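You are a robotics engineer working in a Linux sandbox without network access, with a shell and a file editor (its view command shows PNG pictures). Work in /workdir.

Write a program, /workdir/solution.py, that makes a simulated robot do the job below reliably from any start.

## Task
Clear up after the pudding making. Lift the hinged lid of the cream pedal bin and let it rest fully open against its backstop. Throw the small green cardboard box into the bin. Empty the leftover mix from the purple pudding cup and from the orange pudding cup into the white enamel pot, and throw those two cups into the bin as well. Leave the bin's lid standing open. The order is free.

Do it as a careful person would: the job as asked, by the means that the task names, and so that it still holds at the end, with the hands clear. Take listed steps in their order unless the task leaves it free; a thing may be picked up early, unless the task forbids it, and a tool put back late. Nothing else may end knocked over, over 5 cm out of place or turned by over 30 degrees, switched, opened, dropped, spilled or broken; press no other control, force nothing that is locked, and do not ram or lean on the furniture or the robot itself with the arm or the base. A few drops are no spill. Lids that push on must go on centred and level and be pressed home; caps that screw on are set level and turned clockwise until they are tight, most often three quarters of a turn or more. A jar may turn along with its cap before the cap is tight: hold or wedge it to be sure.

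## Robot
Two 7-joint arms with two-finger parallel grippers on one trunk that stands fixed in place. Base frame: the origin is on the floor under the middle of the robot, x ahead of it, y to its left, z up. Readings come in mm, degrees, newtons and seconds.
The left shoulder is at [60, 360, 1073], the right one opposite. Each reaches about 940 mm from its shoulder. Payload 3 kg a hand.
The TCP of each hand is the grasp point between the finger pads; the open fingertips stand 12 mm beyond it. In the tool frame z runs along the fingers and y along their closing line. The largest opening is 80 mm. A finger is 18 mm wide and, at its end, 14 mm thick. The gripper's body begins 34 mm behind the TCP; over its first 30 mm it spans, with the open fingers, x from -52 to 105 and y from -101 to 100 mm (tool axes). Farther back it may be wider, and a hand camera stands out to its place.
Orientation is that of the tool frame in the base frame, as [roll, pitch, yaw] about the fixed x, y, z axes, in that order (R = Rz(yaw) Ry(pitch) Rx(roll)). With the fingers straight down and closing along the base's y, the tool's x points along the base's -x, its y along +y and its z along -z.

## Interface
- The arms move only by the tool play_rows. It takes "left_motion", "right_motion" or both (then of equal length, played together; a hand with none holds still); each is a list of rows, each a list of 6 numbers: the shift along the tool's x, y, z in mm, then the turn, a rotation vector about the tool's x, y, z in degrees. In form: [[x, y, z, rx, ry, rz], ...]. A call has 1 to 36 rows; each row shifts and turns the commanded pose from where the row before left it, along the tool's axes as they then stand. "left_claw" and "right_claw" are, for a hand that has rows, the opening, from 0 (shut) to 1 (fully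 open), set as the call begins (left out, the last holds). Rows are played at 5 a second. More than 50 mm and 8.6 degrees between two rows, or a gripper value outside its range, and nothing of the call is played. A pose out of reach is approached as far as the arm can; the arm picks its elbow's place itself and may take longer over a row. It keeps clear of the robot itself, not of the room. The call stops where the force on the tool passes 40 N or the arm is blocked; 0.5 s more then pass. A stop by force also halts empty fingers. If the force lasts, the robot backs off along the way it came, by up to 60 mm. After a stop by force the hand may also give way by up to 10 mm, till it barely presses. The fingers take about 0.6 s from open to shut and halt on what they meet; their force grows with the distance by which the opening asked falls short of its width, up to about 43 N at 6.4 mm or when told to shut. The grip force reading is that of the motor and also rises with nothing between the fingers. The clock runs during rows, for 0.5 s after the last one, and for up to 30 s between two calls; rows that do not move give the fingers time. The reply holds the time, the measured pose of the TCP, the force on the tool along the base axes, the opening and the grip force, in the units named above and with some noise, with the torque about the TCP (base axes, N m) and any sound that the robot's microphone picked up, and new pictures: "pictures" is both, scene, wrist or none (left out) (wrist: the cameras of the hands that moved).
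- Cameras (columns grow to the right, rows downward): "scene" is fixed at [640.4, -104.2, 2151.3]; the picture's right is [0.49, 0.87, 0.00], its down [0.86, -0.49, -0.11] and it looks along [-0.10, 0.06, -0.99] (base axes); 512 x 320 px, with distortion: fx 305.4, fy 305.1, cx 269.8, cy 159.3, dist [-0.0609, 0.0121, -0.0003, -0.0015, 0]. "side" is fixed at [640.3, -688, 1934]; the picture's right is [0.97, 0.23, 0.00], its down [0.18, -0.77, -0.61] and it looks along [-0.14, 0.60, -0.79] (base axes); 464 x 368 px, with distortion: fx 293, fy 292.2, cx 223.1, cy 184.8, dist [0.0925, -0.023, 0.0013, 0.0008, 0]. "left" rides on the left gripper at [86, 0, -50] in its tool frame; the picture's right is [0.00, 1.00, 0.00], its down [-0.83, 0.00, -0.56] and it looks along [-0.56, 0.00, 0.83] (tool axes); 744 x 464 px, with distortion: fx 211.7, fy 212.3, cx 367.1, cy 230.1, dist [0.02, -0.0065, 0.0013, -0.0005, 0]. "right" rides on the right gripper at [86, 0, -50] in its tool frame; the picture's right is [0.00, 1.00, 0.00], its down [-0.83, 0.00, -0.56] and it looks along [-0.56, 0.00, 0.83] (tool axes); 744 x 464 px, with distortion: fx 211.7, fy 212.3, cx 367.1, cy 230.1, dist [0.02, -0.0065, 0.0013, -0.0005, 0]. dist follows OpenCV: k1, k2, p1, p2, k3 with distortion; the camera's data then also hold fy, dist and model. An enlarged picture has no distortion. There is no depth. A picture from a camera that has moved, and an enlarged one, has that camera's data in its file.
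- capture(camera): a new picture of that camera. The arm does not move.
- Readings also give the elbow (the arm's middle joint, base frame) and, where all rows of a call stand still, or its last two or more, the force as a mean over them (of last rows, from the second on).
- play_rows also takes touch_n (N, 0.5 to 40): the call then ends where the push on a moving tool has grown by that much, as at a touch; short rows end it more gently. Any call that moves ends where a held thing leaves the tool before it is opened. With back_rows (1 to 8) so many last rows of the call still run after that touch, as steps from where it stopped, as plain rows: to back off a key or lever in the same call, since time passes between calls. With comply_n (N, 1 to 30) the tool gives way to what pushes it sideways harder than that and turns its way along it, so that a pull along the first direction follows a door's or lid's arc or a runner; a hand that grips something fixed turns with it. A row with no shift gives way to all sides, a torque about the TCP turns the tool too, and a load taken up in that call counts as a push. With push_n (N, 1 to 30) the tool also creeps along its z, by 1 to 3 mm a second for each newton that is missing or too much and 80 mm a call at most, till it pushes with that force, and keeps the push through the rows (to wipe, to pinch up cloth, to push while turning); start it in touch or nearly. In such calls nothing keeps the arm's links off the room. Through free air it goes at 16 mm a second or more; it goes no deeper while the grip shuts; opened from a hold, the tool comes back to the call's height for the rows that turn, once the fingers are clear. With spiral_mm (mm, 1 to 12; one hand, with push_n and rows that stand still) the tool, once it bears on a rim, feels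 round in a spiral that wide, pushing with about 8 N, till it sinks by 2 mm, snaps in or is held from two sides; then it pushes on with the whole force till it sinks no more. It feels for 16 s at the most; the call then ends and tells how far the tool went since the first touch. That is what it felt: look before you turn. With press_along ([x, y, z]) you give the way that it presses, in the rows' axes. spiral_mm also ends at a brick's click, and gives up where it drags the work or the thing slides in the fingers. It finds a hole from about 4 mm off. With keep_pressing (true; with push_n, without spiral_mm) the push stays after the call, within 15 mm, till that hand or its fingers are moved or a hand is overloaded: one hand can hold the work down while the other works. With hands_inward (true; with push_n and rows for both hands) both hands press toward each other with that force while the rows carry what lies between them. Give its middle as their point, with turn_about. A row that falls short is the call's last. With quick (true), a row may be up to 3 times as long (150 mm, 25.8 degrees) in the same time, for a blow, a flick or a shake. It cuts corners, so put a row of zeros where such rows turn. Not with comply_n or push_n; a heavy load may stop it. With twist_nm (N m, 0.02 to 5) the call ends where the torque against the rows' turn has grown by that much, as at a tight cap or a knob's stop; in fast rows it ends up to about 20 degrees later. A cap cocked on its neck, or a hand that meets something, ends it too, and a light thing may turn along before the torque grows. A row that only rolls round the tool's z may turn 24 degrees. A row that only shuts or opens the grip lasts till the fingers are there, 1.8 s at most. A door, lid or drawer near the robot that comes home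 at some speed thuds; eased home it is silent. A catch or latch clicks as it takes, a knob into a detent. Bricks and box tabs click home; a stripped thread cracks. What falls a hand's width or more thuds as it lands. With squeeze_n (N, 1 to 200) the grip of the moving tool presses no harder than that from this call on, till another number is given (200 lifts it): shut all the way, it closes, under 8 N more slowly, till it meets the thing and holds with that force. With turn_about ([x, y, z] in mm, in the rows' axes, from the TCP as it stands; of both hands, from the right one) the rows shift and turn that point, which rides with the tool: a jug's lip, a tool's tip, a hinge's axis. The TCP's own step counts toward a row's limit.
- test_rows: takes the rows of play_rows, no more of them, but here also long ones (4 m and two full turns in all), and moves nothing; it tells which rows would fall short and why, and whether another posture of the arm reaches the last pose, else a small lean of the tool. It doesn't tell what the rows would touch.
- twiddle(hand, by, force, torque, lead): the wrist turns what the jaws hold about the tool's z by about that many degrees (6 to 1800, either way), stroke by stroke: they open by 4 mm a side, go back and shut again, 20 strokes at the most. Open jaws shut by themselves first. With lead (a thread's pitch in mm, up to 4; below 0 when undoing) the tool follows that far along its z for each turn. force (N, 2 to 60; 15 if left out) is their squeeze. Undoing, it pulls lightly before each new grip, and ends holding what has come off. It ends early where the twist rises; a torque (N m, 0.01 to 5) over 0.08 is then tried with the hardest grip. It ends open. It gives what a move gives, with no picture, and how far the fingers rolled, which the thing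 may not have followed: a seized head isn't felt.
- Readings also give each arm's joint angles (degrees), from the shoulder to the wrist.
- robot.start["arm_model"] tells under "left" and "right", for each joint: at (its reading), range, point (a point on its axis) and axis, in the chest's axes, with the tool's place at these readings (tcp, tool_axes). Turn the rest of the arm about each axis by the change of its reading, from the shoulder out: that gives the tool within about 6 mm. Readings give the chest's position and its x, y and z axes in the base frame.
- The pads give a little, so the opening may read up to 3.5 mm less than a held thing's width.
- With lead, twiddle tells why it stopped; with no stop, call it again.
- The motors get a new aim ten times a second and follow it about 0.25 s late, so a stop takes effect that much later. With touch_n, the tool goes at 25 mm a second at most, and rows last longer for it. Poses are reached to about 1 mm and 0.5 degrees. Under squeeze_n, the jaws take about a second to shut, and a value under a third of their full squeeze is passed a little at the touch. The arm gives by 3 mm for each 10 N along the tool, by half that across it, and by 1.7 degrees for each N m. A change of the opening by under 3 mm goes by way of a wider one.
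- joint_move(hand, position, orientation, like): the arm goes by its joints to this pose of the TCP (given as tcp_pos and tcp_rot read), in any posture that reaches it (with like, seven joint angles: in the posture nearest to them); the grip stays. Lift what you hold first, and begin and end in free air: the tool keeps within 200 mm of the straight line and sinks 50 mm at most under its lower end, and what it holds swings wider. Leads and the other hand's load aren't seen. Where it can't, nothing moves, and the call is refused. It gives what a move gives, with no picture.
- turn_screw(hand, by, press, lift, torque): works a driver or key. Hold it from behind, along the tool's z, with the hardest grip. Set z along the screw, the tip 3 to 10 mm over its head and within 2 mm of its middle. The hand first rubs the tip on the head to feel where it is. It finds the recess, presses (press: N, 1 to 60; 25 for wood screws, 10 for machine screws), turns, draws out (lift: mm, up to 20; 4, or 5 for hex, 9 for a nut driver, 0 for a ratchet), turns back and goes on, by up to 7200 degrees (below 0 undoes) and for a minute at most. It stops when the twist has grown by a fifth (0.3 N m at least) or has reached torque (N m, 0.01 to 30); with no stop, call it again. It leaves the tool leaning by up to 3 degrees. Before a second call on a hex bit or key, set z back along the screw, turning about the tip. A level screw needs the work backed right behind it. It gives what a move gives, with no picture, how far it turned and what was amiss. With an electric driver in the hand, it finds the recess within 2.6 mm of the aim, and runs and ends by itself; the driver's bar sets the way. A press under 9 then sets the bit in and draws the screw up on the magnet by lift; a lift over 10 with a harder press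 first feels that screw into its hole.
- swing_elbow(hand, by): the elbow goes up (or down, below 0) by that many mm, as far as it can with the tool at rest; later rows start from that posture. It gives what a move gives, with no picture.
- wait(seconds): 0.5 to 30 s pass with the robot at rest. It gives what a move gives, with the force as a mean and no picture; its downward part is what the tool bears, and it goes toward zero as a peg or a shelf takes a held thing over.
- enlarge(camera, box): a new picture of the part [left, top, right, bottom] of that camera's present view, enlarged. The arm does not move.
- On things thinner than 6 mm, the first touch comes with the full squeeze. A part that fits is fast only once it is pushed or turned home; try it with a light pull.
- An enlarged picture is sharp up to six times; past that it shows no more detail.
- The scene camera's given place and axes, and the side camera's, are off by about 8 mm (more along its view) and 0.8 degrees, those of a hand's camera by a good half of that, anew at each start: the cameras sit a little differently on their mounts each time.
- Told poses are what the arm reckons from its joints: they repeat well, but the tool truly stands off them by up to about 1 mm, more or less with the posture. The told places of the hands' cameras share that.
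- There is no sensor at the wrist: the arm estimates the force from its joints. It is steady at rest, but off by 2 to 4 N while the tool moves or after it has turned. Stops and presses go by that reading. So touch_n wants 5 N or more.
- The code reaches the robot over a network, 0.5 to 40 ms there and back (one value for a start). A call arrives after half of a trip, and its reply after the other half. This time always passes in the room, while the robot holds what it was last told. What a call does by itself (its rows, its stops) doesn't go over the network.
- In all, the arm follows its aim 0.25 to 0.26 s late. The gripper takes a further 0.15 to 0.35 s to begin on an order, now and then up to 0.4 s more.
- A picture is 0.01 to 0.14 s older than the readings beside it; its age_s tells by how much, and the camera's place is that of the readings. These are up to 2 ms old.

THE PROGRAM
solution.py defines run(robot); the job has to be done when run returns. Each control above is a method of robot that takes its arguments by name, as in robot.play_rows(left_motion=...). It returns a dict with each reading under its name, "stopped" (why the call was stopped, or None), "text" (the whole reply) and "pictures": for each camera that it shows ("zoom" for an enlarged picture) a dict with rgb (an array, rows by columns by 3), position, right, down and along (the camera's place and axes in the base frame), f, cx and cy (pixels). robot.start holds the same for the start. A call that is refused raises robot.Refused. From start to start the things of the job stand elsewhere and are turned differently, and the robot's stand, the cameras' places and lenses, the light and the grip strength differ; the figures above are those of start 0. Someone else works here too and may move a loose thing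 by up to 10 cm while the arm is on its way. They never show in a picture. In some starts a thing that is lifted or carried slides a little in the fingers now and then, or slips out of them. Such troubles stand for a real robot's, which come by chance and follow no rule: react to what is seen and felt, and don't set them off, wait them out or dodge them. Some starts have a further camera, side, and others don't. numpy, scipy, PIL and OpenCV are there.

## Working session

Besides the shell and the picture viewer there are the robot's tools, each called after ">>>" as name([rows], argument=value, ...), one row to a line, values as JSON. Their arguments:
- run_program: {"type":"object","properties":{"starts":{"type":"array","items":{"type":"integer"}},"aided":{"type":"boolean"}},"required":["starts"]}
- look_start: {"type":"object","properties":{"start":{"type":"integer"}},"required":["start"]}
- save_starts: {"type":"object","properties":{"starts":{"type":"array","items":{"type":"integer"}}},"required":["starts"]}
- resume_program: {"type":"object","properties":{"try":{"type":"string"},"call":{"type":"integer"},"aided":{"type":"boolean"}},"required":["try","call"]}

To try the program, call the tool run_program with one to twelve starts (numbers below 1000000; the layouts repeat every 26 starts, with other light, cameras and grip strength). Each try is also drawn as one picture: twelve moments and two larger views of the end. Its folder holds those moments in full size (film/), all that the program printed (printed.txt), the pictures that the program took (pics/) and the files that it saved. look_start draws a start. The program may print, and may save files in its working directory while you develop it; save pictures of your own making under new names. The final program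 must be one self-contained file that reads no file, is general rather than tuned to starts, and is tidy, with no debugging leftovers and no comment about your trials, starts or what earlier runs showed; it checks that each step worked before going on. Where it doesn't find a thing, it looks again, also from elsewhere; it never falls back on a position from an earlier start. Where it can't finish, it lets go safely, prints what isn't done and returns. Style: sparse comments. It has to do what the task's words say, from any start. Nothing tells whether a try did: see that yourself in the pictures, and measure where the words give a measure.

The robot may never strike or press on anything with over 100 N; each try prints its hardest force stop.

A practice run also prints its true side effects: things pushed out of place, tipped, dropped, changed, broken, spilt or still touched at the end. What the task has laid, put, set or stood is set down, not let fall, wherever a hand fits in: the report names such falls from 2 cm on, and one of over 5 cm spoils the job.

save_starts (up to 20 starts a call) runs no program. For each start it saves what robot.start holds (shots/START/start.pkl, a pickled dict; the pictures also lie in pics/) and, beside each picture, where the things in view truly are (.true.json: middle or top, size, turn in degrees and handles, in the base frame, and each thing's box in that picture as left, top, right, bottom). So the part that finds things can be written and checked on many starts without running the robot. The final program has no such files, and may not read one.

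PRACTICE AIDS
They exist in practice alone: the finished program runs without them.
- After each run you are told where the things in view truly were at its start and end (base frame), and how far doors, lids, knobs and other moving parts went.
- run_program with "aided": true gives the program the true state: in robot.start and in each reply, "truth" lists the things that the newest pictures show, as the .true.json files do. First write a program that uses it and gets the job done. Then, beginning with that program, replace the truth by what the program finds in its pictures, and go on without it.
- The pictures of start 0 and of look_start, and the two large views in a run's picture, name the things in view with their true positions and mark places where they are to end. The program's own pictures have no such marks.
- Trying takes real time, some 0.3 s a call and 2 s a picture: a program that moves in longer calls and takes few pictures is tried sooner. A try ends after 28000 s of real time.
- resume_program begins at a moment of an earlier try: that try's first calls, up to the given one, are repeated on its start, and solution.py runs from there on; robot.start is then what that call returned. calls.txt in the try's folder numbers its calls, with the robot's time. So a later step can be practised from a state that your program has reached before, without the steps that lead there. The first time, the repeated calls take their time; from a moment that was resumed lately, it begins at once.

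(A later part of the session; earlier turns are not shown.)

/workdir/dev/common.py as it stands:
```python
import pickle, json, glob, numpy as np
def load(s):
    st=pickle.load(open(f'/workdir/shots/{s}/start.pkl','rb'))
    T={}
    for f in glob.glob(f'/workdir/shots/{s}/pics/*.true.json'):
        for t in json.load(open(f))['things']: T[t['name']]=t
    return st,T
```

```bash
cd /workdir && ls . src dev runs runs/009_start1 && wc -l src/* dev/* && cat src/a_head.py src/b_plan.py
```

```text
.:
dev
pics
runs
shots
solution.py
src
start0

dev:
aided.py
common.py
dbg.py
kin0.py
lib.py
mini.py
mont.py
p.py
plan_all.py
t1.py
t2.py

runs:
003_start0
004_start0
005_start0
006_start0
007_start0
008_start0
009_start1
009_start4

runs/009_start1:
calls.txt
film
film.png
log.pkl
pics
printed.txt
solution.py

src:
a_head.py
b_plan.py
c_paths.py
c_view.py
d_hand.py
e_place.py
f_job.py
   86 src/a_head.py
  141 src/b_plan.py
   83 src/c_paths.py
   17 src/c_view.py
  108 src/d_hand.py
    8 src/e_place.py
  129 src/f_job.py
   73 dev/aided.py
    7 dev/common.py
   19 dev/dbg.py
   24 dev/kin0.py
    6 dev/lib.py
   48 dev/mini.py
   15 dev/mont.py
    7 dev/p.py
   33 dev/plan_all.py
   39 dev/t1.py
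   20 dev/t2.py
  863 total
"""Open the pedal bin, empty both pudding cups into the pot, and bin the cups and the box.

Lengths are in mm in the base frame; a pose is a 4 x 4 matrix.
"""
from collections import namedtuple
from itertools import product

import cv2
import numpy as np
from scipy.optimize import least_squares, minimize
from scipy.spatial.transform import Rotation

TABLE_Z = 760.0
CUP_RADIUS, CUP_FOOT_RADIUS, CUP_HEIGHT = 39.0, 26.0, 47.0
BOX_SIZE = (56.0, 30.0, 75.0)
POT_RADIUS, POT_RIM_Z = 105.0, TABLE_Z + 92
BIN_RADIUS, HINGE_Z = 125.0, TABLE_Z + 349
TAB_REACH, TAB_HALF_WIDTH = 272.0, 36.0
LID_OPEN = 94.0

X, Y, Z = np.eye(3)


class Trouble(Exception):
    """A step did not go as it should."""


# Geometry

def unit(v):
    v = np.asarray(v, float)
    return v / np.linalg.norm(v, axis=-1, keepdims=True)


def shift(x=0.0, y=0.0, z=0.0):
    pose = np.eye(4)
    pose[:3, 3] = x, y, z
    return pose


def turn(axis, degrees):
    x, y, z = axis
    k = np.array([[0, -z, y], [z, 0, -x], [-y, x, 0]])
    a = np.radians(degrees)
    pose = np.eye(4)
    pose[:3, :3] += np.sin(a) * k + (1 - np.cos(a)) * k @ k
    return pose


def apply(pose, points):
    return np.asarray(points, float) @ pose[:3, :3].T + pose[:3, 3]


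def bearing(v):
    return np.degrees(np.arctan2(v[1], v[0]))


def wrap(degrees):
    return (degrees + 180) % 360 - 180


def difference(a, b):
    """The shift and the rotation vector, in a's axes, that lead from pose a to pose b."""
    step = np.linalg.solve(a, b)
    return step[:3, 3], Rotation.from_matrix(step[:3, :3]).as_rotvec(degrees=True)


def between(a, b, count):
    """So many evenly spaced poses after a, the last being b."""
    offset, rotation = difference(a, b)
    angle = np.linalg.norm(rotation)
    axis = rotation / angle if angle > 1e-9 else Z
    return [a @ shift(*offset * t) @ turn(axis, angle * t) for t in np.arange(1, count + 1) / count]


def refine(start, path, mm, degrees):
    """The path with poses put in so that no step is longer than given."""
    poses = []
    for a, b in zip([start, *path], path):
        offset, rotation = difference(a, b)
        count = max(np.linalg.norm(offset) / mm, np.linalg.norm(rotation) / degrees, 1)
        poses += between(a, b, int(np.ceil(count - 1e-6)))
    return poses


FINGERS_DOWN = turn(X, 180)


# Planning

# Spheres (x, y, z, radius in the tool frame) that cover the hand behind the fingers.
HAND_SPHERES = np.array(
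    [(0, y, z, r) for y in (-82, -41, 0, 41, 82) for z, r in ((-55, 23), (-82, 28))]
    + [(-36, 0, -57, 21), (95, 0, -60, 18), (60, 0, -75, 14), (0, 62, -122, 36), (0, -62, -122, 36),
       (0, 0, -130, 47), (0, 0, -190, 47), (0, 0, -245, 47)], float)


class Cylinder:
    """An obstacle round the z axis of a pose; with a bore, a tube."""

    def __init__(self, pose, radius, low, high, bore=-np.inf):
        self.inverse, self.radius, self.bore = np.linalg.inv(pose), radius, bore
        self.middle, self.half = (low + high) / 2, (high - low) / 2

    def distance(self, points):
        p = apply(self.inverse, points)
        radius = np.hypot(p[..., 0], p[..., 1])
        out = np.maximum(radius - self.radius, self.bore - radius)
        over = np.abs(p[..., 2] - self.middle) - self.half
        return np.hypot(np.maximum(out, 0), np.maximum(over, 0)) + np.minimum(np.maximum(out, over), 0)


def post(xy, radius, height, bore=-np.inf):
    return Cylinder(shift(xy[0], xy[1], TABLE_Z), radius, -100, height, bore)


class Clutter:
    """The crowded back of the table, beside and behind the pot."""

    def __init__(self, pot):
        self.pot = pot

    def distance(self, points):
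        x, y, z = np.moveaxis(points - (*self.pot, TABLE_Z), -1, 0)
        beside = np.max([z - 140, -45 - x, 180 - np.hypot(x, y)], 0)
        return np.minimum(beside, np.maximum(z - 260, 180 - x))


class Kinematics:
    """One arm's model. Joint angles are in radians, a posture to a row."""

    def __init__(self, start, side):
        model = start["arm_model"][side]
        chest, axes = np.array(start["chest position"]), np.array(start["chest axes"])
        self.at = np.radians(model["at"])
        self.low, self.high = np.radians(model["range"]).T
        self.points = np.array(model["point"]) @ axes + chest
        self.axes = unit(np.array(model["axis"]) @ axes)
        self.tcp = np.array(model["tcp"]) @ axes + chest
        self.tool = (np.array(model["tool_axes"]) @ axes).T
        self.cross = np.array([np.cross(np.eye(3), a) for a in self.axes])
        self.shoulder = self.points[0]
        self.seeds = np.radians([(swing, 15, -swing, 110, twist, 70, roll - twist / 2)
                                 for swing in (-50, 0, 50) for twist in (-90, 0, 90) for roll in (-110, 30)])

    def forward(self, q):
        rotation, offset = np.tile(np.eye(3), (len(q), 1, 1)), np.zeros((len(q), 3))
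        points, axes = [], []
        for j, k in enumerate(self.cross):
            points.append(rotation @ self.points[j] + offset)
            axes.append(rotation @ self.axes[j])
            a = (q[:, j] - self.at[j])[:, None, None]
            rotation = rotation @ (np.eye(3) + np.sin(a) * k + (1 - np.cos(a)) * (k @ k))
            offset = points[j] - rotation @ self.points[j]
        return rotation @ self.tcp + offset, rotation @ self.tool, np.stack(points, 1), np.stack(axes, 1)

    def approach(self, q, poses, rounds, stride=0.15, centring=0.0):
        """Least-motion steps toward the poses, as the arm makes them. Also gives the error left."""
        q, misses, busy = q.copy(), np.zeros(len(q)), np.arange(len(q))
        for _ in range(rounds):
            now = q[busy]
            tcp, tool, points, axes = self.forward(now)
            rotation = Rotation.from_matrix(poses[busy, :3, :3] @ tool.transpose(0, 2, 1)).as_rotvec()
            error = np.hstack([(poses[busy, :3, 3] - tcp) / 1000, 0.3 * rotation])
            columns = np.concatenate([np.cross(axes, tcp[:, None] - points) / 1000, 0.3 * axes], 2)
            jacobian = columns.transpose(0, 2, 1)
            drift = centring * (np.clip(now, self.low + 0.7, self.high - 0.7) - now)[..., None]
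            step = (drift + columns @ np.linalg.solve(jacobian @ columns + 2e-5 * np.eye(6),
                                                      error[..., None] - jacobian @ drift))[..., 0]
            step *= np.minimum(1, stride / (np.abs(step).max(1, keepdims=True) + 1e-9))
            q[busy] = np.clip(now + step, self.low, self.high)
            misses[busy] = 1000 * np.linalg.norm(error, axis=1)
            busy = busy[misses[busy] > 2]
            if not len(busy):
                break
        return q, misses

    def clearance(self, q, obstacles, extra=()):
        """The least distance of the arm from the table and the obstacles; extra spheres ride on the tool."""
        tcp, tool, points, axes = self.forward(q)
        spheres = np.vstack([*extra, HAND_SPHERES])
        hand = tcp[:, None] + spheres[:, :3] @ tool.transpose(0, 2, 1)
        elbow, wrist, bulge = points[:, 3], points[:, 4], 72 * axes[:, 5]
        back = axes[:, 4] * np.sign(np.sum(axes[:, 4] * (elbow - wrist), 1, keepdims=True))
        links = [(wrist, 56), (wrist + bulge, 56), (wrist + bulge + 90 * back, 48),
                 (wrist + bulge / 2 + 180 * back, 62), (wrist + 270 * back, 62), (elbow, 90), (points[:, 2], 70)]
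        centres = np.concatenate([hand, np.stack([c for c, _ in links], 1)], 1)
        radii = np.concatenate([spheres[:, 3], [r for _, r in links]])
        gaps = centres[..., 2] - TABLE_Z
        gaps[:, :len(extra)] = np.inf
        gaps[:, len(spheres) - 2:] -= 60
        for obstacle in obstacles:
            gaps = np.minimum(gaps, obstacle.distance(centres))
        return (gaps - radii).min(1)

    def rate(self, paths, obstacles, extra=(), start=None):
        """Follow each path from several postures, or from the given one.

        Gives the path number, the cost and the first and last posture of each try that gets through.
        """
        paths = np.asarray(paths)
        seeds = self.seeds if start is None else start[None]
        index = np.repeat(np.arange(len(paths)), len(seeds))
        q = np.tile(seeds, (len(paths), 1))
        if start is None:
            firsts, which = np.unique(paths[:, 0].round(3), axis=0, return_inverse=True)
            targets = np.repeat(firsts, len(seeds), 0)
            found, _ = self.approach(np.tile(seeds, (len(firsts), 1)), targets, 18, 0.6, 0.3)
            q = found.reshape(len(firsts), len(seeds), 7)[which.ravel()].reshape(-1, 7)
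        first, risk, travel = None, np.zeros((len(q), 5)), np.zeros(len(q))
        for k in range(paths.shape[1]):
            before = q
            q, error = self.approach(q, paths[index, k], 9)
            first = q if first is None else first
            stride = np.degrees(np.abs(q - before).max(1))
            margin = np.degrees(np.minimum(q - self.low, self.high - q).min(1))
            bend = np.degrees(q[:, 3]) - 27
            gap = self.clearance(q, obstacles, extra)
            travel += stride
            risk = np.maximum(risk, np.column_stack([
                30 / np.maximum(gap, 1), 8 / np.maximum(margin, 1), 10 / np.maximum(bend, 1),
                (stride / 35) ** 2, np.abs(q[:, 1]) - 1.1]))
            keep = (error <= 2) & (margin > 3) & (bend > 5) & (gap > 4) & (stride < 50)
            index, q, first, risk, travel = (a[keep] for a in (index, q, first, risk, travel))
            if not len(q):
                break
        return index, risk.sum(1) + travel / 600, first, q
```

```bash
cd /workdir && cat src/c_paths.py src/c_view.py src/d_hand.py src/e_place.py
```

```text
# Paths

TAB_OPENING = 32.0
BIN_BERTH = 300.0
# The tool's pose in the frame of a cup's rim: the pads hold the wall under the flange, and the
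# hand leans away from the pouring lip, which lies on x.
CUP_GRIP = shift(-4, 0, -18) @ turn(Y, -28) @ FINGERS_DOWN
OPEN_FINGERS = np.array([(0, y, z, 11) for y in (-48, 48) for z in (1, -22)], float)
HELD_CUP = np.array([(*apply(np.linalg.inv(CUP_GRIP), (0, 0, -20)), 42)])
POUR_TILTS = (0, 9, 18, 27, 36, 48, 60, 72, 84, 96, 106)


def lid_frame(bin_pose, angle):
    """Origin on the hinge, x toward the tab, z out of the lid's top."""
    return bin_pose @ shift(-BIN_RADIUS, 0, HINGE_Z - TABLE_Z) @ turn(Y, -angle)


def lid_path(bin_pose, start, end, first_slant, last_slant, skew, flip):
    """Slide one fingertip under the tab, swing the lid up on it, and draw the hand back."""
    def hold(angle, back=0.0, under=0.0):
        slant = np.interp(angle, [0, first_slant - last_slant + 10], [first_slant, last_slant])
        tip = shift(TAB_REACH - 14 + 0.12 * abs(skew), 0, -under) @ turn(Z, skew) @ turn(Y, -slant)
        return lid_frame(bin_pose, angle) @ tip @ shift(12 + back, 0, TAB_OPENING / 2) @ turn(Y, -90) @ turn(Z, flip)

    swing = [hold(angle) for angle in np.linspace(start, end, 13)]
    return [hold(start, 70, 10), hold(start, 0, 10), *swing, hold(end, 45), shift(z=35) @ hold(end, 70)]


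def cup_pick_path(xy, heading):
    """Come down beside the cup's middle and slide the pads in under its flange, then lift."""
    rim = shift(*xy, TABLE_Z + CUP_HEIGHT) @ turn(Z, heading)
    return [rim @ shift(x, 0, z) @ CUP_GRIP for x, z in ((-26, 190), (-26, 70), (-26, 0), (0, 0), (0, 125))]


def pour_path(spot, lip, first_bearing, last_bearing):
    """Tip the cup about a point of its lip, held over the spot, with the fingers along these bearings."""
    path = []
    for tilt in POUR_TILTS:
        height = np.interp(tilt, [0, 36, 60, 85, 110], [85, 42, 36, 48, 66])
        tool = turn(Y, tilt) @ shift(-CUP_RADIUS) @ turn(Z, lip) @ CUP_GRIP
        heading = np.interp(tilt, [0, 80], [first_bearing, last_bearing]) - bearing(tool[:, 2])
        path.append(shift(*spot, POT_RIM_Z + height) @ turn(Z, heading) @ shift(-12) @ tool)
    return path


def top_pick_path(point, heading, lean):
    """Grip at a point from above, closing across heading, then lift."""
    grip = shift(*point) @ turn(Z, heading) @ turn(Y, -lean) @ FINGERS_DOWN
    ready = shift(z=45) @ grip @ shift(z=-30)
    return [shift(z=110) @ ready, ready, grip @ shift(z=-30), grip, shift(z=125) @ grip]


def skirt(start, path, bin_xy):
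    """The path bent outward, by degrees, where it passes close to the bin."""
    bent, berth = [], np.linalg.norm(start[:2, 3] - bin_xy)
    for pose in path:
        away, berth = pose[:2, 3] - bin_xy, min(berth + 30, BIN_BERTH)
        bent.append(shift(*unit(away) * max(berth - np.linalg.norm(away), 0)) @ pose)
    return bent


def carry_path(start, end, bin_xy):
    return [*skirt(start, between(start, end, 8)[:-1], bin_xy), end]


def throw_path(start, beside, drop, bin_xy):
    """Rise to a place beside the bin, move over it and lower the hand to its mouth."""
    over = shift(z=65) @ drop
    path = between(start, over, 12)
    stations = np.array([start[:3, 3], (*beside, over[2, 3]), over[:3, 3]])
    for k, pose in enumerate(path, 1):
        pose[:3, 3] = [np.interp(k, [0, 8, 12], column) for column in stations.T]
    return [start, *skirt(start, path[:8], bin_xy), *path[8:], drop]


def camera_poses(camera, target, offset):
    """Tool poses that put the hand's camera at target + offset, with the target clear of the fingers."""
    slope = np.degrees(np.arccos(unit(offset)[2]))
    sight = shift(*(target + offset)) @ turn(Z, bearing(offset)) @ turn(Y, slope) @ FINGERS_DOWN
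    return [sight @ turn(Z, roll) @ turn(Y, pitch) @ shift(*-camera[:3, 3])
            for roll in range(0, 360, 45) for pitch in (12, 30)]


# Seeing

class View:
    """An undistorted picture with its camera."""

    def __init__(self, picture, mount_error):
        self.rgb = np.asarray(picture["rgb"], np.float32)
        self.f, self.centre = picture["f"], np.array([picture["cx"], picture["cy"]])
        told = shift(*picture["position"])
        told[:3, :3] = np.column_stack([picture["right"], picture["down"], picture["along"]])
        self.pose = told @ mount_error

    def project(self, points):
        p = apply(np.linalg.inv(self.pose), points)
        return self.centre + self.f * p[..., :2] / np.maximum(p[..., 2:], 1)


# The robot

class Hand:
    """One arm with its gripper and camera."""

    def __init__(self, robot, side):
        self.robot, self.side, self.reading = robot, side, robot.start
        self.model = Kinematics(robot.start, side)
        self.aim = self.measured()
        self.lens = View(robot.start["pictures"][side], np.eye(4))
        self.camera = np.linalg.solve(self.aim, self.lens.pose)
        self.mount_error = np.eye(4)

    def read(self, name):
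        return np.array(self.reading[f"{self.side}_{name}"], float)

    def measured(self):
        pose = shift(*self.read("tcp_pos"))
        pose[:3, :3] = Rotation.from_euler("xyz", self.read("tcp_rot"), degrees=True).as_matrix()
        return pose

    @property
    def posture(self):
        return np.radians(self.read("joint angles"))

    @property
    def gap(self):
        return float(self.read("finger_gap"))

    def rows(self, poses):
        return [np.concatenate(difference(a, b)).tolist() for a, b in zip([self.aim, *poses], poses)]

    def reaches(self, path):
        reply = self.robot.test_rows(**{f"{self.side}_motion": self.rows(path)})
        return "fall short" not in reply["text"]

    def arrive(self, reading, pose):
        self.reading = reading
        offset, rotation = difference(self.measured(), pose)
        if reading["stopped"] or np.linalg.norm(offset) > 6 or np.linalg.norm(rotation) > 3:
            self.aim = self.measured()
            raise Trouble(f"the {self.side} hand stopped short: {reading['stopped'] or 'out of reach'}")
        self.aim = pose

    def follow(self, path, mm=35.0, degrees=7.0, rest=0, **options):
        """Move through the poses in rows no longer than given, then stand still for some rows."""
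        poses = refine(self.aim, path, mm, degrees)
        poses += [poses[-1] if poses else self.aim] * rest
        for k in range(0, len(poses), 36):
            part = poses[k:k + 36]
            self.arrive(self.robot.play_rows(**{f"{self.side}_motion": self.rows(part)}, **options), part[-1])

    def grip(self, opening, squeeze=200):
        """Work the fingers until they stand still; gives their gap."""
        self.follow([], rest=4, squeeze_n=squeeze, **{f"{self.side}_claw": opening / 80})
        for _ in range(4):
            before = self.gap
            self.reading = self.robot.wait(seconds=0.5)
            if abs(self.gap - before) < 0.5:
                break
        return self.gap

    def swing(self, pose, posture):
        """Go to the pose by the joints."""
        angles = Rotation.from_matrix(pose[:3, :3]).as_euler("xyz", degrees=True)
        try:
            reading = self.robot.joint_move(hand=self.side, position=pose[:3, 3].tolist(),
                                            orientation=angles.tolist(), like=np.degrees(posture).tolist())
        except self.robot.Refused as refusal:
            raise Trouble(f"the {self.side} arm refused a move: {refusal}") from None
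        self.arrive(reading, pose)

    def travel(self, pose, posture, obstacles, extra=OPEN_FINGERS):
        """Go to the pose and posture through free air, by way of another posture where needed."""
        now = self.posture
        wanted = min(45, 0.8 * self.model.clearance(np.array([now, posture]), obstacles, extra).min())
        spread = np.random.default_rng(0).normal(size=(150, 7)) * np.linspace(0, 0.6, 150)[:, None]
        vias = np.clip((now + posture) / 2 + spread, self.model.low + 0.15, self.model.high - 0.15)
        routes = np.concatenate([np.linspace(now, vias, 9)[1:], np.linspace(vias, posture, 9)[1:]])
        gaps = self.model.clearance(routes.reshape(-1, 7), obstacles, extra).reshape(16, -1).min(0)
        best = np.argmax(np.minimum(gaps, wanted))
        if gaps[best] < min(wanted, 8):
            raise Trouble(f"the {self.side} arm has no free way")
        if best > 0 or np.abs(posture - now).max() > 1.6:
            tcp, tool, _, _ = self.model.forward(vias[best][None])
            via = shift(*tcp[0])
            via[:3, :3] = Rotation.from_matrix(tool[0]).as_matrix()
            self.swing(via, vias[best])
        self.swing(pose, posture)

    def enlarge(self, box):
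        reply = self.robot.enlarge(camera=self.side, box=[int(v) for v in box])
        return View(reply["pictures"]["zoom"], self.mount_error)

    def look_wide(self):
        """A picture of what lies ahead of the fingers."""
        height, width = self.lens.rgb.shape[:2]
        return self.enlarge([0.17 * width, 0, 0.83 * width, 0.66 * height])

    def look(self, point, radius):
        """An enlarged picture of a ball round the point."""
        x, y, depth = apply(np.linalg.inv(self.measured() @ self.camera @ self.mount_error), point)
        size = np.array(self.lens.rgb.shape[1::-1])
        half = size / size[1] * np.clip(self.lens.f * radius / max(depth, 1), size[1] / 12, size[1] / 2)
        middle = np.clip(self.lens.centre + self.lens.f * np.array([x, y]) / max(depth, 1), half, size - half)
        return self.enlarge([*(middle - half), *(middle + half)])


class Place:
    """Where a loose thing lies, and how it can be gripped from above."""

    def __init__(self, middle, radius, height, grip_point, headings, upright=False):
        self.middle, self.radius, self.height = np.asarray(middle, float), radius, height
        self.grip_point, self.headings, self.upright = np.asarray(grip_point, float), headings, upright
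```

```bash
cd /workdir && cat src/f_job.py dev/aided.py dev/lib.py dev/mont.py
```

```text
# The job

CUPS = ("purple cup", "orange cup")
BOX = "green box"
# Places (x, y for the right arm, z, yaw) from which a hand looks over the table.
VIEWPOINTS = ((420, -260, 1330, 0), (400, -330, 1200, 50), (400, -200, 1200, -40))

Plan = namedtuple("Plan", "cost number path posture")


class Job:
    def __init__(self, robot):
        self.robot = robot
        self.left, self.right = Hand(robot, "left"), Hand(robot, "right")
        self.bin, self.lid_angle, self.pot = None, 0.0, None
        self.places = {}
        self.notes = {}
        self.to_empty, self.to_throw = set(CUPS), [BOX, *CUPS]

    def obstacles(self, hand, without=None):
        found = [post((-150, 0), 50, 1500)]
        other = self.left if hand is self.right else self.right
        found.append(Cylinder(other.aim, 140, -300, 12))
        if self.bin is not None:
            found.append(post(self.bin[:2, 3], BIN_RADIUS + 2, HINGE_Z - TABLE_Z, BIN_RADIUS - 12))
            found.append(post(apply(self.bin, (130, 0, 0)), 50, 45))
            if without != "lid":
                lid = lid_frame(self.bin, self.lid_angle)
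                found.append(Cylinder(lid @ shift(BIN_RADIUS), BIN_RADIUS + 3, -3, 29))
                found.append(Cylinder(lid @ shift(TAB_REACH - 38), 46, -3, 8))
        if self.pot is not None:
            height = POT_RIM_Z - TABLE_Z
            found += [post(self.pot[:2, 3], POT_RADIUS + 3, height, POT_RADIUS - 7),
                      post(apply(self.pot, (POT_RADIUS + 5, 0, 0)), 45, height - 4), Clutter(self.pot[:2, 3])]
        for name, place in self.places.items():
            if name != without:
                found.append(post(place.middle, place.radius, place.height))
        return found

    def rank(self, hand, paths, without=None, extra=OPEN_FINGERS, penalties=None, from_here=False):
        """Plans for those of the paths that the arm can follow, the safest first."""
        if not len(paths):
            return []
        start = hand.posture if from_here else None
        index, cost, first, _ = hand.model.rate(paths, self.obstacles(hand, without), extra, start)
        cost = cost + 0.08 * np.abs(first - hand.posture).max(1)
        if penalties is not None:
            cost = cost + np.asarray(penalties)[index]
        plans = {}
        for k in np.argsort(cost):
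            plans.setdefault(index[k], Plan(cost[k], index[k], paths[index[k]], first[k]))
        return list(plans.values())

    def go(self, hand, poses, penalties=None):
        """Take the hand to the safest of these poses."""
        plans = self.rank(hand, [[pose] for pose in poses], penalties=penalties)
        if not plans:
            raise Trouble(f"the {hand.side} hand cannot get to its viewpoint")
        hand.travel(plans[0].path[0], plans[0].posture, self.obstacles(hand))

    def go_viewpoint(self, hand, number):
        x, y, z, yaw = VIEWPOINTS[number]
        side = 1 if hand is self.right else -1
        self.go(hand, [shift(x - out, side * (y - out), z) @ turn(Z, 180 + side * yaw) @ FINGERS_DOWN
                       for out in (0, 50, 100)], (0, 0.3, 0.6))

    def park(self, hand):
        side = 1 if hand is self.right else -1
        self.go(hand, [shift(290, -side * 560, 1350) @ turn(Z, 180) @ FINGERS_DOWN])

    # The lid

    def plan_lid(self, end):
        styles = list(product((0, 15), (-35, -50, -65), (0, -25, 25), (90, -90)))
        paths = [lid_path(self.bin, self.lid_angle, end, *style) for style in styles]
        penalties = [abs(skew) / 80 - slant / 100 for _, slant, skew, _ in styles]
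        plans = [(plan, hand) for hand in (self.left, self.right)
                 for plan in self.rank(hand, paths, "lid", (), penalties)]
        if not plans:
            raise Trouble("neither arm can swing the lid")
        plan, hand = min(plans, key=lambda pair: pair[0].cost)
        self.note = plan.cost, hand.side, styles[plan.number]
        return hand, plan.path, plan.posture

    # Picking up

    def pours(self):
        pot = self.pot[:2, 3]
        out = unit(pot - self.right.model.shoulder[:2])
        styles = list(product((0, 22), (-42, 25, 42), (-40, 0, 30), (-45, -20, 20, 45, 70)))
        paths = [pour_path(pot - nearer * out, lip, bearing(out) + first, bearing(out) + last)
                 for nearer, lip, first, last in styles]
        self.styles = styles
        return paths, [nearer / 50 + abs(lip) / 150 for nearer, lip, _, _ in styles]

    def plan_pick(self, name):
        hand, place = self.right, self.places[name]
        if not place.upright:
            styles = list(product(place.headings, (0, -15, 15, 30, -30, 45)))
            paths = [top_pick_path(place.grip_point, heading, lean) for heading, lean in styles]
            return self.rank(hand, paths, name, penalties=[abs(lean) / 100 for _, lean in styles])
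        picks = self.rank(hand, [cup_pick_path(place.middle[:2], heading) for heading in range(0, 360, 15)], name)
        if name not in self.to_empty:
            return picks
        paths, penalties = self.pours()
        pours = self.rank(hand, paths, name, penalties=penalties)
        pairs = list(product(picks[:12], pours[:6]))
        paths = [[*pick.path, *carry_path(pick.path[-1], pour.path[0], self.bin[:2, 3]), *pour.path[1:]]
                 for pick, pour in pairs]
        plans = self.rank(hand, paths, name, penalties=[(pick.cost + pour.cost) / 2 for pick, pour in pairs])
        if plans: self.notes[name] = [round(float(p.cost), 1) for p in pairs[plans[0].number]], self.styles[pairs[plans[0].number][1].number]
        return plans

    def plan_throw(self, extra):
        hand, middle = self.right, self.bin[:2, 3]
        front = unit(self.bin[:2, 0] + 1.5 * unit(hand.model.shoulder[:2] - middle))
        besides = middle + BIN_BERTH * unit([hand.aim[:2, 3] - middle, (-1, -0.7), (-1, -0.2)])
        styles = list(product(besides, (15, 45), (-15, 20, 55), (25, 45), range(0, 360, 45)))
        paths = [throw_path(hand.aim, beside, shift(*middle + nearer * front, HINGE_Z + 25) @ turn(Z, heading)
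                            @ turn(Y, -lean) @ FINGERS_DOWN @ turn(Z, roll), middle)
                 for beside, nearer, heading, lean, roll in styles]
        penalties = [style[1] / 80 + style[3] / 100 + abs(path[-1][2, 1]) for style, path in zip(styles, paths)]
        plans = self.rank(hand, paths, extra=extra, penalties=penalties, from_here=True)
        if not plans:
            raise Trouble("there is no free way to the bin")
        self.note = plans[0].cost, styles[plans[0].number][1:]
        return plans[0].path

import pickle
class Spy:
    def __init__(s,robot):
        s._r=robot;s.start=robot.start;s.Refused=robot.Refused;s.T={t['name']:t for t in robot.start.get('truth',[])};s.log=[];s.tag='';s.clock=0
    def __getattr__(s,name):
        def call(**k):
            r=getattr(s._r,name)(**k)
            if r.get('pictures'):
                s.T.update({t['name']:t for t in r.get('truth',[])})
                for c,p in r['pictures'].items(): s.log.append(dict(tag=s.tag,cam=k.get('camera',c),pic=p,truth=dict(s.T)))
            s.clock=r.get('clock',s.clock)
            ex=[l for l in r['text'].split('\n') if not l.startswith(('left_','right_','chest','clock','every row')) and 'joints allow' not in l and 'times; it' not in l and 'mean' not in l]
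            if ex or r['stopped']:print('  !',s.clock,s.tag,name,r['stopped'],ex)
            return r
        return call
NAMES={BOX:'empty agar box','purple cup':'purple pudding cup','orange cup':'orange pudding cup'}
def run(robot):
    R=Spy(robot);J=Job(R)
    try: aided(R,J)
    except Trouble as e: print('TROUBLE',e)
    finally: pickle.dump(R.log,open('log.pkl','wb'))
    print('\n'*3000)
def aided(R,J):
    T=R.T
    def tbin():
        return shift(*T['pedal bin']['centre'][:2],760)@turn(Z,T['pedal bin']['yaw']-90)
    def tpot(): return shift(*T['enamel pot']['centre'][:2],760)@turn(Z,T['enamel pot']['yaw']+180)@shift(-24)
    def tplace(n):
        t=T[NAMES[n]]
        if t['tilt']>10: raise Trouble(f'{n} tilted {t}')
        if n==BOX:return Place(t['centre'],32,75,[*t['centre'][:2],826],[t['yaw']+k for k in(0,180,90,270)])
        return Place(t['centre'],39,47,t['centre'],[],True)
    for h in (J.left,J.right):
        R.tag='wide start';h.look_wide()
        for k in (2,1,0):
            J.go_viewpoint(h,k);h.follow([],rest=1);R.tag=f'wide {k}';h.look_wide()
        J.park(h)
    J.bin=tbin();J.pot=tpot();J.places={n:tplace(n) for n in NAMES}
    h=J.left;tab=apply(lid_frame(J.bin,0),(262,0,3))
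    J.go(h,camera_poses(h.camera,tab,70*J.bin[:3,0]+200*Z));R.tag='tab';h.look(tab,90);h.look_wide()
    J.bin=tbin()
    h,path,q=J.plan_lid(94.5);print('lid',J.note)
    h.grip(TAB_OPENING);h.travel(path[0],q,J.obstacles(h),());print(h.reaches(path[1:]))
    R.tag='lid';h.follow(path[1:2],mm=12);h.follow(path[2:-3],mm=14);h.follow(path[-3:-2],mm=5,rest=2);print('F',h.read('wrist_force'));h.follow(path[-2:],mm=15)
    R.tag='open';h.look(apply(lid_frame(J.bin,94),(250,0,0)),130);print(T['pedal bin lid']['now']);h.grip(80);J.lid_angle=94;J.park(h);R.tag='parked';h.look(apply(lid_frame(J.bin,45),(130,0,0)),260)
    h=J.right
    for attempt in range(7):
        if not J.to_throw: break
        J.go_viewpoint(h,0);R.tag='survey';h.look_wide();J.bin=tbin();J.pot=tpot()
        for n in J.to_throw: R.tag='zoom '+n;h.look(T[NAMES[n]]['centre'],90)
        J.places={n:tplace(n) for n in J.to_throw}
        plans=[(p.cost,n,p) for n in J.to_throw for p in J.plan_pick(n)[:1]]
        c,n,p=min(plans,key=lambda p:p[0]);path=p.path;print(R.clock,'pick',n,round(c,1))
        def check(tag):
            R.tag=tag+' '+n;h.look(J.places[n].middle,90);d=np.array(T[NAMES[n]]['centre'])-J.places[n].middle
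            if np.linalg.norm(d)>4: raise Trouble(f'moved at {tag} {d}')
        try:
            h.travel(path[0],p.posture,J.obstacles(h));print('  posture off',np.degrees(h.posture-p.posture).round(),h.reaches(path[1:]));check('high')
            h.follow(path[1:2]);check('ready');h.follow(path[2:3],mm=12);check('low');R.tag='grip';h.follow(path[3:4],mm=8)
            print('  gap',h.grip(0,20));R.tag='lift';h.follow(path[4:5],mm=18);R.tag='held '+n;h.look(h.aim[:3,3],70);print('  gap',h.gap,T[NAMES[n]]['tilt'])
            del J.places[n]
            if n in J.to_empty:
                R.tag='carry';h.follow(path[5:13],mm=22,degrees=5);R.tag='over pot';h.look_wide();d=tpot()[:2,3]-J.pot[:2,3];print('  pot moved',d.round(),'gap',h.gap,T[NAMES[n]]['tilt'])
                pour=[shift(*d)@x for x in path[12:]]
                R.tag='pour';h.follow(pour[:5],mm=15,degrees=5);h.follow(pour[5:],degrees=2.2,rest=6);R.tag='poured';h.look(h.aim[:3,3],70);print('  tilt',T[NAMES[n]]['tilt'],h.gap)
                h.follow(pour[-2::-1]);R.tag='emptied '+n;h.look(h.aim[:3,3],70);J.to_empty.remove(n)
            path=J.plan_throw(HELD_CUP);print('  throw',round(J.note[0],1),J.note[1],h.reaches(path[1:]))
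            R.tag='to bin';h.follow(path[1:-1],mm=30);R.tag='over bin';h.look([*J.bin[:2,3],1105],400);print('  bin moved',(tbin()-J.bin)[:2,3],h.gap)
            h.follow(path[-1:],mm=20);R.tag='release';h.grip(80);R.tag='in bin';h.look([*J.bin[:2,3],800],130);h.follow(path[-2:-7:-1]);J.to_throw.remove(n)
        except Trouble as e:
            print('  trouble',R.clock,e,h.aim[:3,3].round(),h.gap);h.grip(80);h.follow([shift(z=120)@h.aim]);R.tag='after trouble';h.look_wide();print('  ',T[NAMES[n]])
    J.park(h)
import glob
for _f in sorted(glob.glob('/workdir/src/[a-y]_*.py')): exec(compile(open(_f).read(),_f,'exec'))
from common import load
def truth_scene(T):
    B=shift(*T['pedal bin']['centre'][:2],TABLE_Z)@turn(Z,bearing(np.array(T['pedal bin lid']['handles'][0])-T['pedal bin lid']['pivot']))
    return B,np.array(T['enamel pot']['centre'][:2]),{k:np.array(T[k+' pudding cup']['centre'][:2]) for k in('purple','orange')}
import sys,cv2,numpy as np,os
def mont(files,out,cols=2,w=744,h=464):
    ims=[]
    for f in files:
        im=cv2.imread(f) if isinstance(f,str) else f
        s=min(w/im.shape[1],h/im.shape[0])
        im=cv2.resize(im,None,fx=s,fy=s,interpolation=cv2.INTER_AREA if s<1 else cv2.INTER_CUBIC)[:h,:w]
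        c=np.zeros((h,w,3),np.uint8);c[:im.shape[0],:im.shape[1]]=im
        if isinstance(f,str): cv2.putText(c,os.path.basename(f),(4,16),0,.5,(0,255,255),1)
        ims.append(c)
    while len(ims)%cols: ims.append(np.zeros((h,w,3),np.uint8))
    cv2.imwrite(out,np.vstack([np.hstack(ims[i:i+cols]) for i in range(0,len(ims),cols)]))
if __name__=='__main__':
    cols=int(sys.argv[1]);w=int(sys.argv[2])
    mont(sys.argv[3:],'/tmp/a.png',cols,w,int(w*464/744))
```

```bash
cd /workdir && grep . runs/009_start1/printed.txt; echo ------; grep . runs/009_start4/printed.txt; ls -la runs/009_start1 runs/009_start1/pics | head -80; df -h /workdir
```

```text
lid (np.float64(3.4411643535056617), 'left', (15, -50, -25, 90))
True
F [-2.5 -1.4 -2.1]
94.0
54.9 pick green box 1.8
  posture off [ 0. -0. -0.  0.  0. -0.  0.] True
  gap 28.9
  gap 28.9 0
  throw 2.1 (15, 20, 25, 0) True
  bin moved [0. 0.] 28.9
  ! 81.8 release play_rows None ['heard: thud']
90.0 pick orange cup 4.6
  posture off [-2.  0.  2. -0.  0.  0. -0.] True
  gap 65.5
  gap 65.4 0
  pot moved [0. 0.] gap 65.5 1
  tilt 106 65.4
  throw 2.5 (15, 55, 25, 0) True
  bin moved [0. 0.] 65.2
  ! 138.2 release play_rows None ['heard: thud']
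148.8 pick purple cup 4.8
  posture off [-2.  0.  2. -0. -0.  0.  0.] True
  gap 63.9
  gap 63.9 0
  pot moved [0. 0.] gap 63.9 0
  tilt 106 63.8
  throw 2.3 (15, 20, 25, 0) True
  bin moved [0. 0.] 63.8
  ! 198.3 release play_rows None ['heard: thud, thud']
------
lid (np.float64(2.4560301500301516), 'left', (15, -65, 0, -90))
True
F [-1.1  3.1  0. ]
94.0
54.2 pick green box 1.8
  posture off [ 0. -0. -1.  0.  1. -0. -0.] True
  gap 54.5
  gap 54.5 0
  throw 2.5 (15, 20, 25, 0) True
  bin moved [0. 0.] 54.5
  ! 80.7 release play_rows None ['heard: thud']
90.2 pick purple cup 5.1
  posture off [-5.  1.  5. -0.  1. -0. -1.] True
  gap 63.4
  gap 63.4 0
  pot moved [0. 0.] gap 63.4 0
  tilt 106 63.3
  throw 2.3 (15, 20, 25, 0) True
  bin moved [0. 0.] 63.3
  ! 140.7 release play_rows None ['heard: thud']
149.8 pick orange cup 6.2
  posture off [-13.  -0.  13.  -0.  -1.   0.   0.] True
  gap 65.0
  gap 65.0 1
  pot moved [0. 0.] gap 63.6 3
  tilt 105 63.6
  throw 2.2 (15, 20, 25, 0) True
  bin moved [0. 0.] 62.0
  ! 201.3 release play_rows None ['heard: thud']
runs/009_start1:
total 47084
drwxr-xr-x  4 agent agent     4096 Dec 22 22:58 .
drwxr-xr-x 10 agent agent     4096 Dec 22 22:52 ..
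-rw-r--r--  1 agent agent     2578 Jan  1  1970 calls.txt
drwxr-xr-x  2 agent agent     4096 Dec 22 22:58 film
-rw-r--r--  1 agent agent  1666382 Jan  1  1970 film.png
-rw-r--r--  1 agent agent 46486457 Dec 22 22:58 log.pkl
drwxr-xr-x  2 agent agent     4096 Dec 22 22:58 pics
-rw-r--r--  1 agent agent     3809 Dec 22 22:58 printed.txt
-rw-r--r--  1 agent agent    31065 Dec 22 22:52 solution.py

runs/009_start1/pics:
total 21580
drwxr-xr-x 2 agent agent   4096 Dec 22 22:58 .
drwxr-xr-x 4 agent agent   4096 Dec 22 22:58 ..
-rw-r--r-- 1 agent agent    269 Jan  1  1970 000_left.json
-rw-r--r-- 1 agent agent 500826 Jan  1  1970 000_left.png
-rw-r--r-- 1 agent agent    269 Jan  1  1970 000_right.json
-rw-r--r-- 1 agent agent 450857 Jan  1  1970 000_right.png
-rw-r--r-- 1 agent agent    275 Jan  1  1970 000_scene.json
-rw-r--r-- 1 agent agent 262595 Jan  1  1970 000_scene.png
-rw-r--r-- 1 agent agent    272 Jan  1  1970 000_side.json
-rw-r--r-- 1 agent agent 284733 Jan  1  1970 000_side.png
-rw-r--r-- 1 agent agent    191 Jan  1  1970 001_zoom.json
-rw-r--r-- 1 agent agent 523067 Jan  1  1970 001_zoom.png
-rw-r--r-- 1 agent agent    195 Jan  1  1970 005_zoom.json
-rw-r--r-- 1 agent agent 513900 Jan  1  1970 005_zoom.png
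-rw-r--r-- 1 agent agent    196 Jan  1  1970 009_zoom.json
-rw-r--r-- 1 agent agent 502331 Jan  1  1970 009_zoom.png
-rw-r--r-- 1 agent agent    192 Jan  1  1970 012_zoom.json
-rw-r--r-- 1 agent agent 514315 Jan  1  1970 012_zoom.png
-rw-r--r-- 1 agent agent    191 Jan  1  1970 015_zoom.json
-rw-r--r-- 1 agent agent 502625 Jan  1  1970 015_zoom.png
-rw-r--r-- 1 agent agent    199 Jan  1  1970 018_zoom.json
-rw-r--r-- 1 agent agent 516774 Jan  1  1970 018_zoom.png
-rw-r--r-- 1 agent agent    198 Jan  1  1970 022_zoom.json
-rw-r--r-- 1 agent agent 527338 Jan  1  1970 022_zoom.png
-rw-r--r-- 1 agent agent    195 Jan  1  1970 025_zoom.json
-rw-r--r-- 1 agent agent 515416 Jan  1  1970 025_zoom.png
-rw-r--r-- 1 agent agent    194 Jan  1  1970 029_zoom.json
-rw-r--r-- 1 agent agent 488884 Jan  1  1970 029_zoom.png
-rw-r--r-- 1 agent agent    194 Jan  1  1970 030_zoom.json
-rw-r--r-- 1 agent agent 523107 Jan  1  1970 030_zoom.png
-rw-r--r-- 1 agent agent    199 Jan  1  1970 042_zoom.json
-rw-r--r-- 1 agent agent 498128 Jan  1  1970 042_zoom.png
-rw-r--r-- 1 agent agent    189 Jan  1  1970 047_zoom.json
-rw-r--r-- 1 agent agent 502346 Jan  1  1970 047_zoom.png
-rw-r--r-- 1 agent agent    193 Jan  1  1970 050_zoom.json
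-rw-r--r-- 1 agent agent 515444 Jan  1  1970 050_zoom.png
-rw-r--r-- 1 agent agent    194 Jan  1  1970 051_zoom.json
-rw-r--r-- 1 agent agent 433654 Jan  1  1970 051_zoom.png
-rw-r--r-- 1 agent agent    194 Jan  1  1970 052_zoom.json
-rw-r--r-- 1 agent agent 394427 Jan  1  1970 052_zoom.png
-rw-r--r-- 1 agent agent    194 Jan  1  1970 053_zoom.json
-rw-r--r-- 1 agent agent 405411 Jan  1  1970 053_zoom.png
-rw-r--r-- 1 agent agent    194 Jan  1  1970 056_zoom.json
-rw-r--r-- 1 agent agent 427190 Jan  1  1970 056_zoom.png
-rw-r--r-- 1 agent agent    190 Jan  1  1970 059_zoom.json
-rw-r--r-- 1 agent agent 436777 Jan  1  1970 059_zoom.png
-rw-r--r-- 1 agent agent    194 Jan  1  1970 061_zoom.json
-rw-r--r-- 1 agent agent 447309 Jan  1  1970 061_zoom.png
-rw-r--r-- 1 agent agent    196 Jan  1  1970 067_zoom.json
-rw-r--r-- 1 agent agent 471976 Jan  1  1970 067_zoom.png
-rw-r--r-- 1 agent agent    201 Jan  1  1970 071_zoom.json
-rw-r--r-- 1 agent agent 478024 Jan  1  1970 071_zoom.png
-rw-r--r-- 1 agent agent    200 Jan  1  1970 075_zoom.json
-rw-r--r-- 1 agent agent 351649 Jan  1  1970 075_zoom.png
-rw-r--r-- 1 agent agent    194 Jan  1  1970 080_zoom.json
-rw-r--r-- 1 agent agent 515465 Jan  1  1970 080_zoom.png
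-rw-r--r-- 1 agent agent    195 Jan  1  1970 081_zoom.json
-rw-r--r-- 1 agent agent 384524 Jan  1  1970 081_zoom.png
-rw-r--r-- 1 agent agent    191 Jan  1  1970 082_zoom.json
-rw-r--r-- 1 agent agent 395073 Jan  1  1970 082_zoom.png
-rw-r--r-- 1 agent agent    196 Jan  1  1970 087_zoom.json
-rw-r--r-- 1 agent agent 398266 Jan  1  1970 087_zoom.png
-rw-r--r-- 1 agent agent    197 Jan  1  1970 089_zoom.json
-rw-r--r-- 1 agent agent 406865 Jan  1  1970 089_zoom.png
-rw-r--r-- 1 agent agent    197 Jan  1  1970 092_zoom.json
-rw-r--r-- 1 agent agent 422099 Jan  1  1970 092_zoom.png
Filesystem      Size  Used Avail Use% Mounted on
/dev/vda        252G  1.8G   80G   3% /
```

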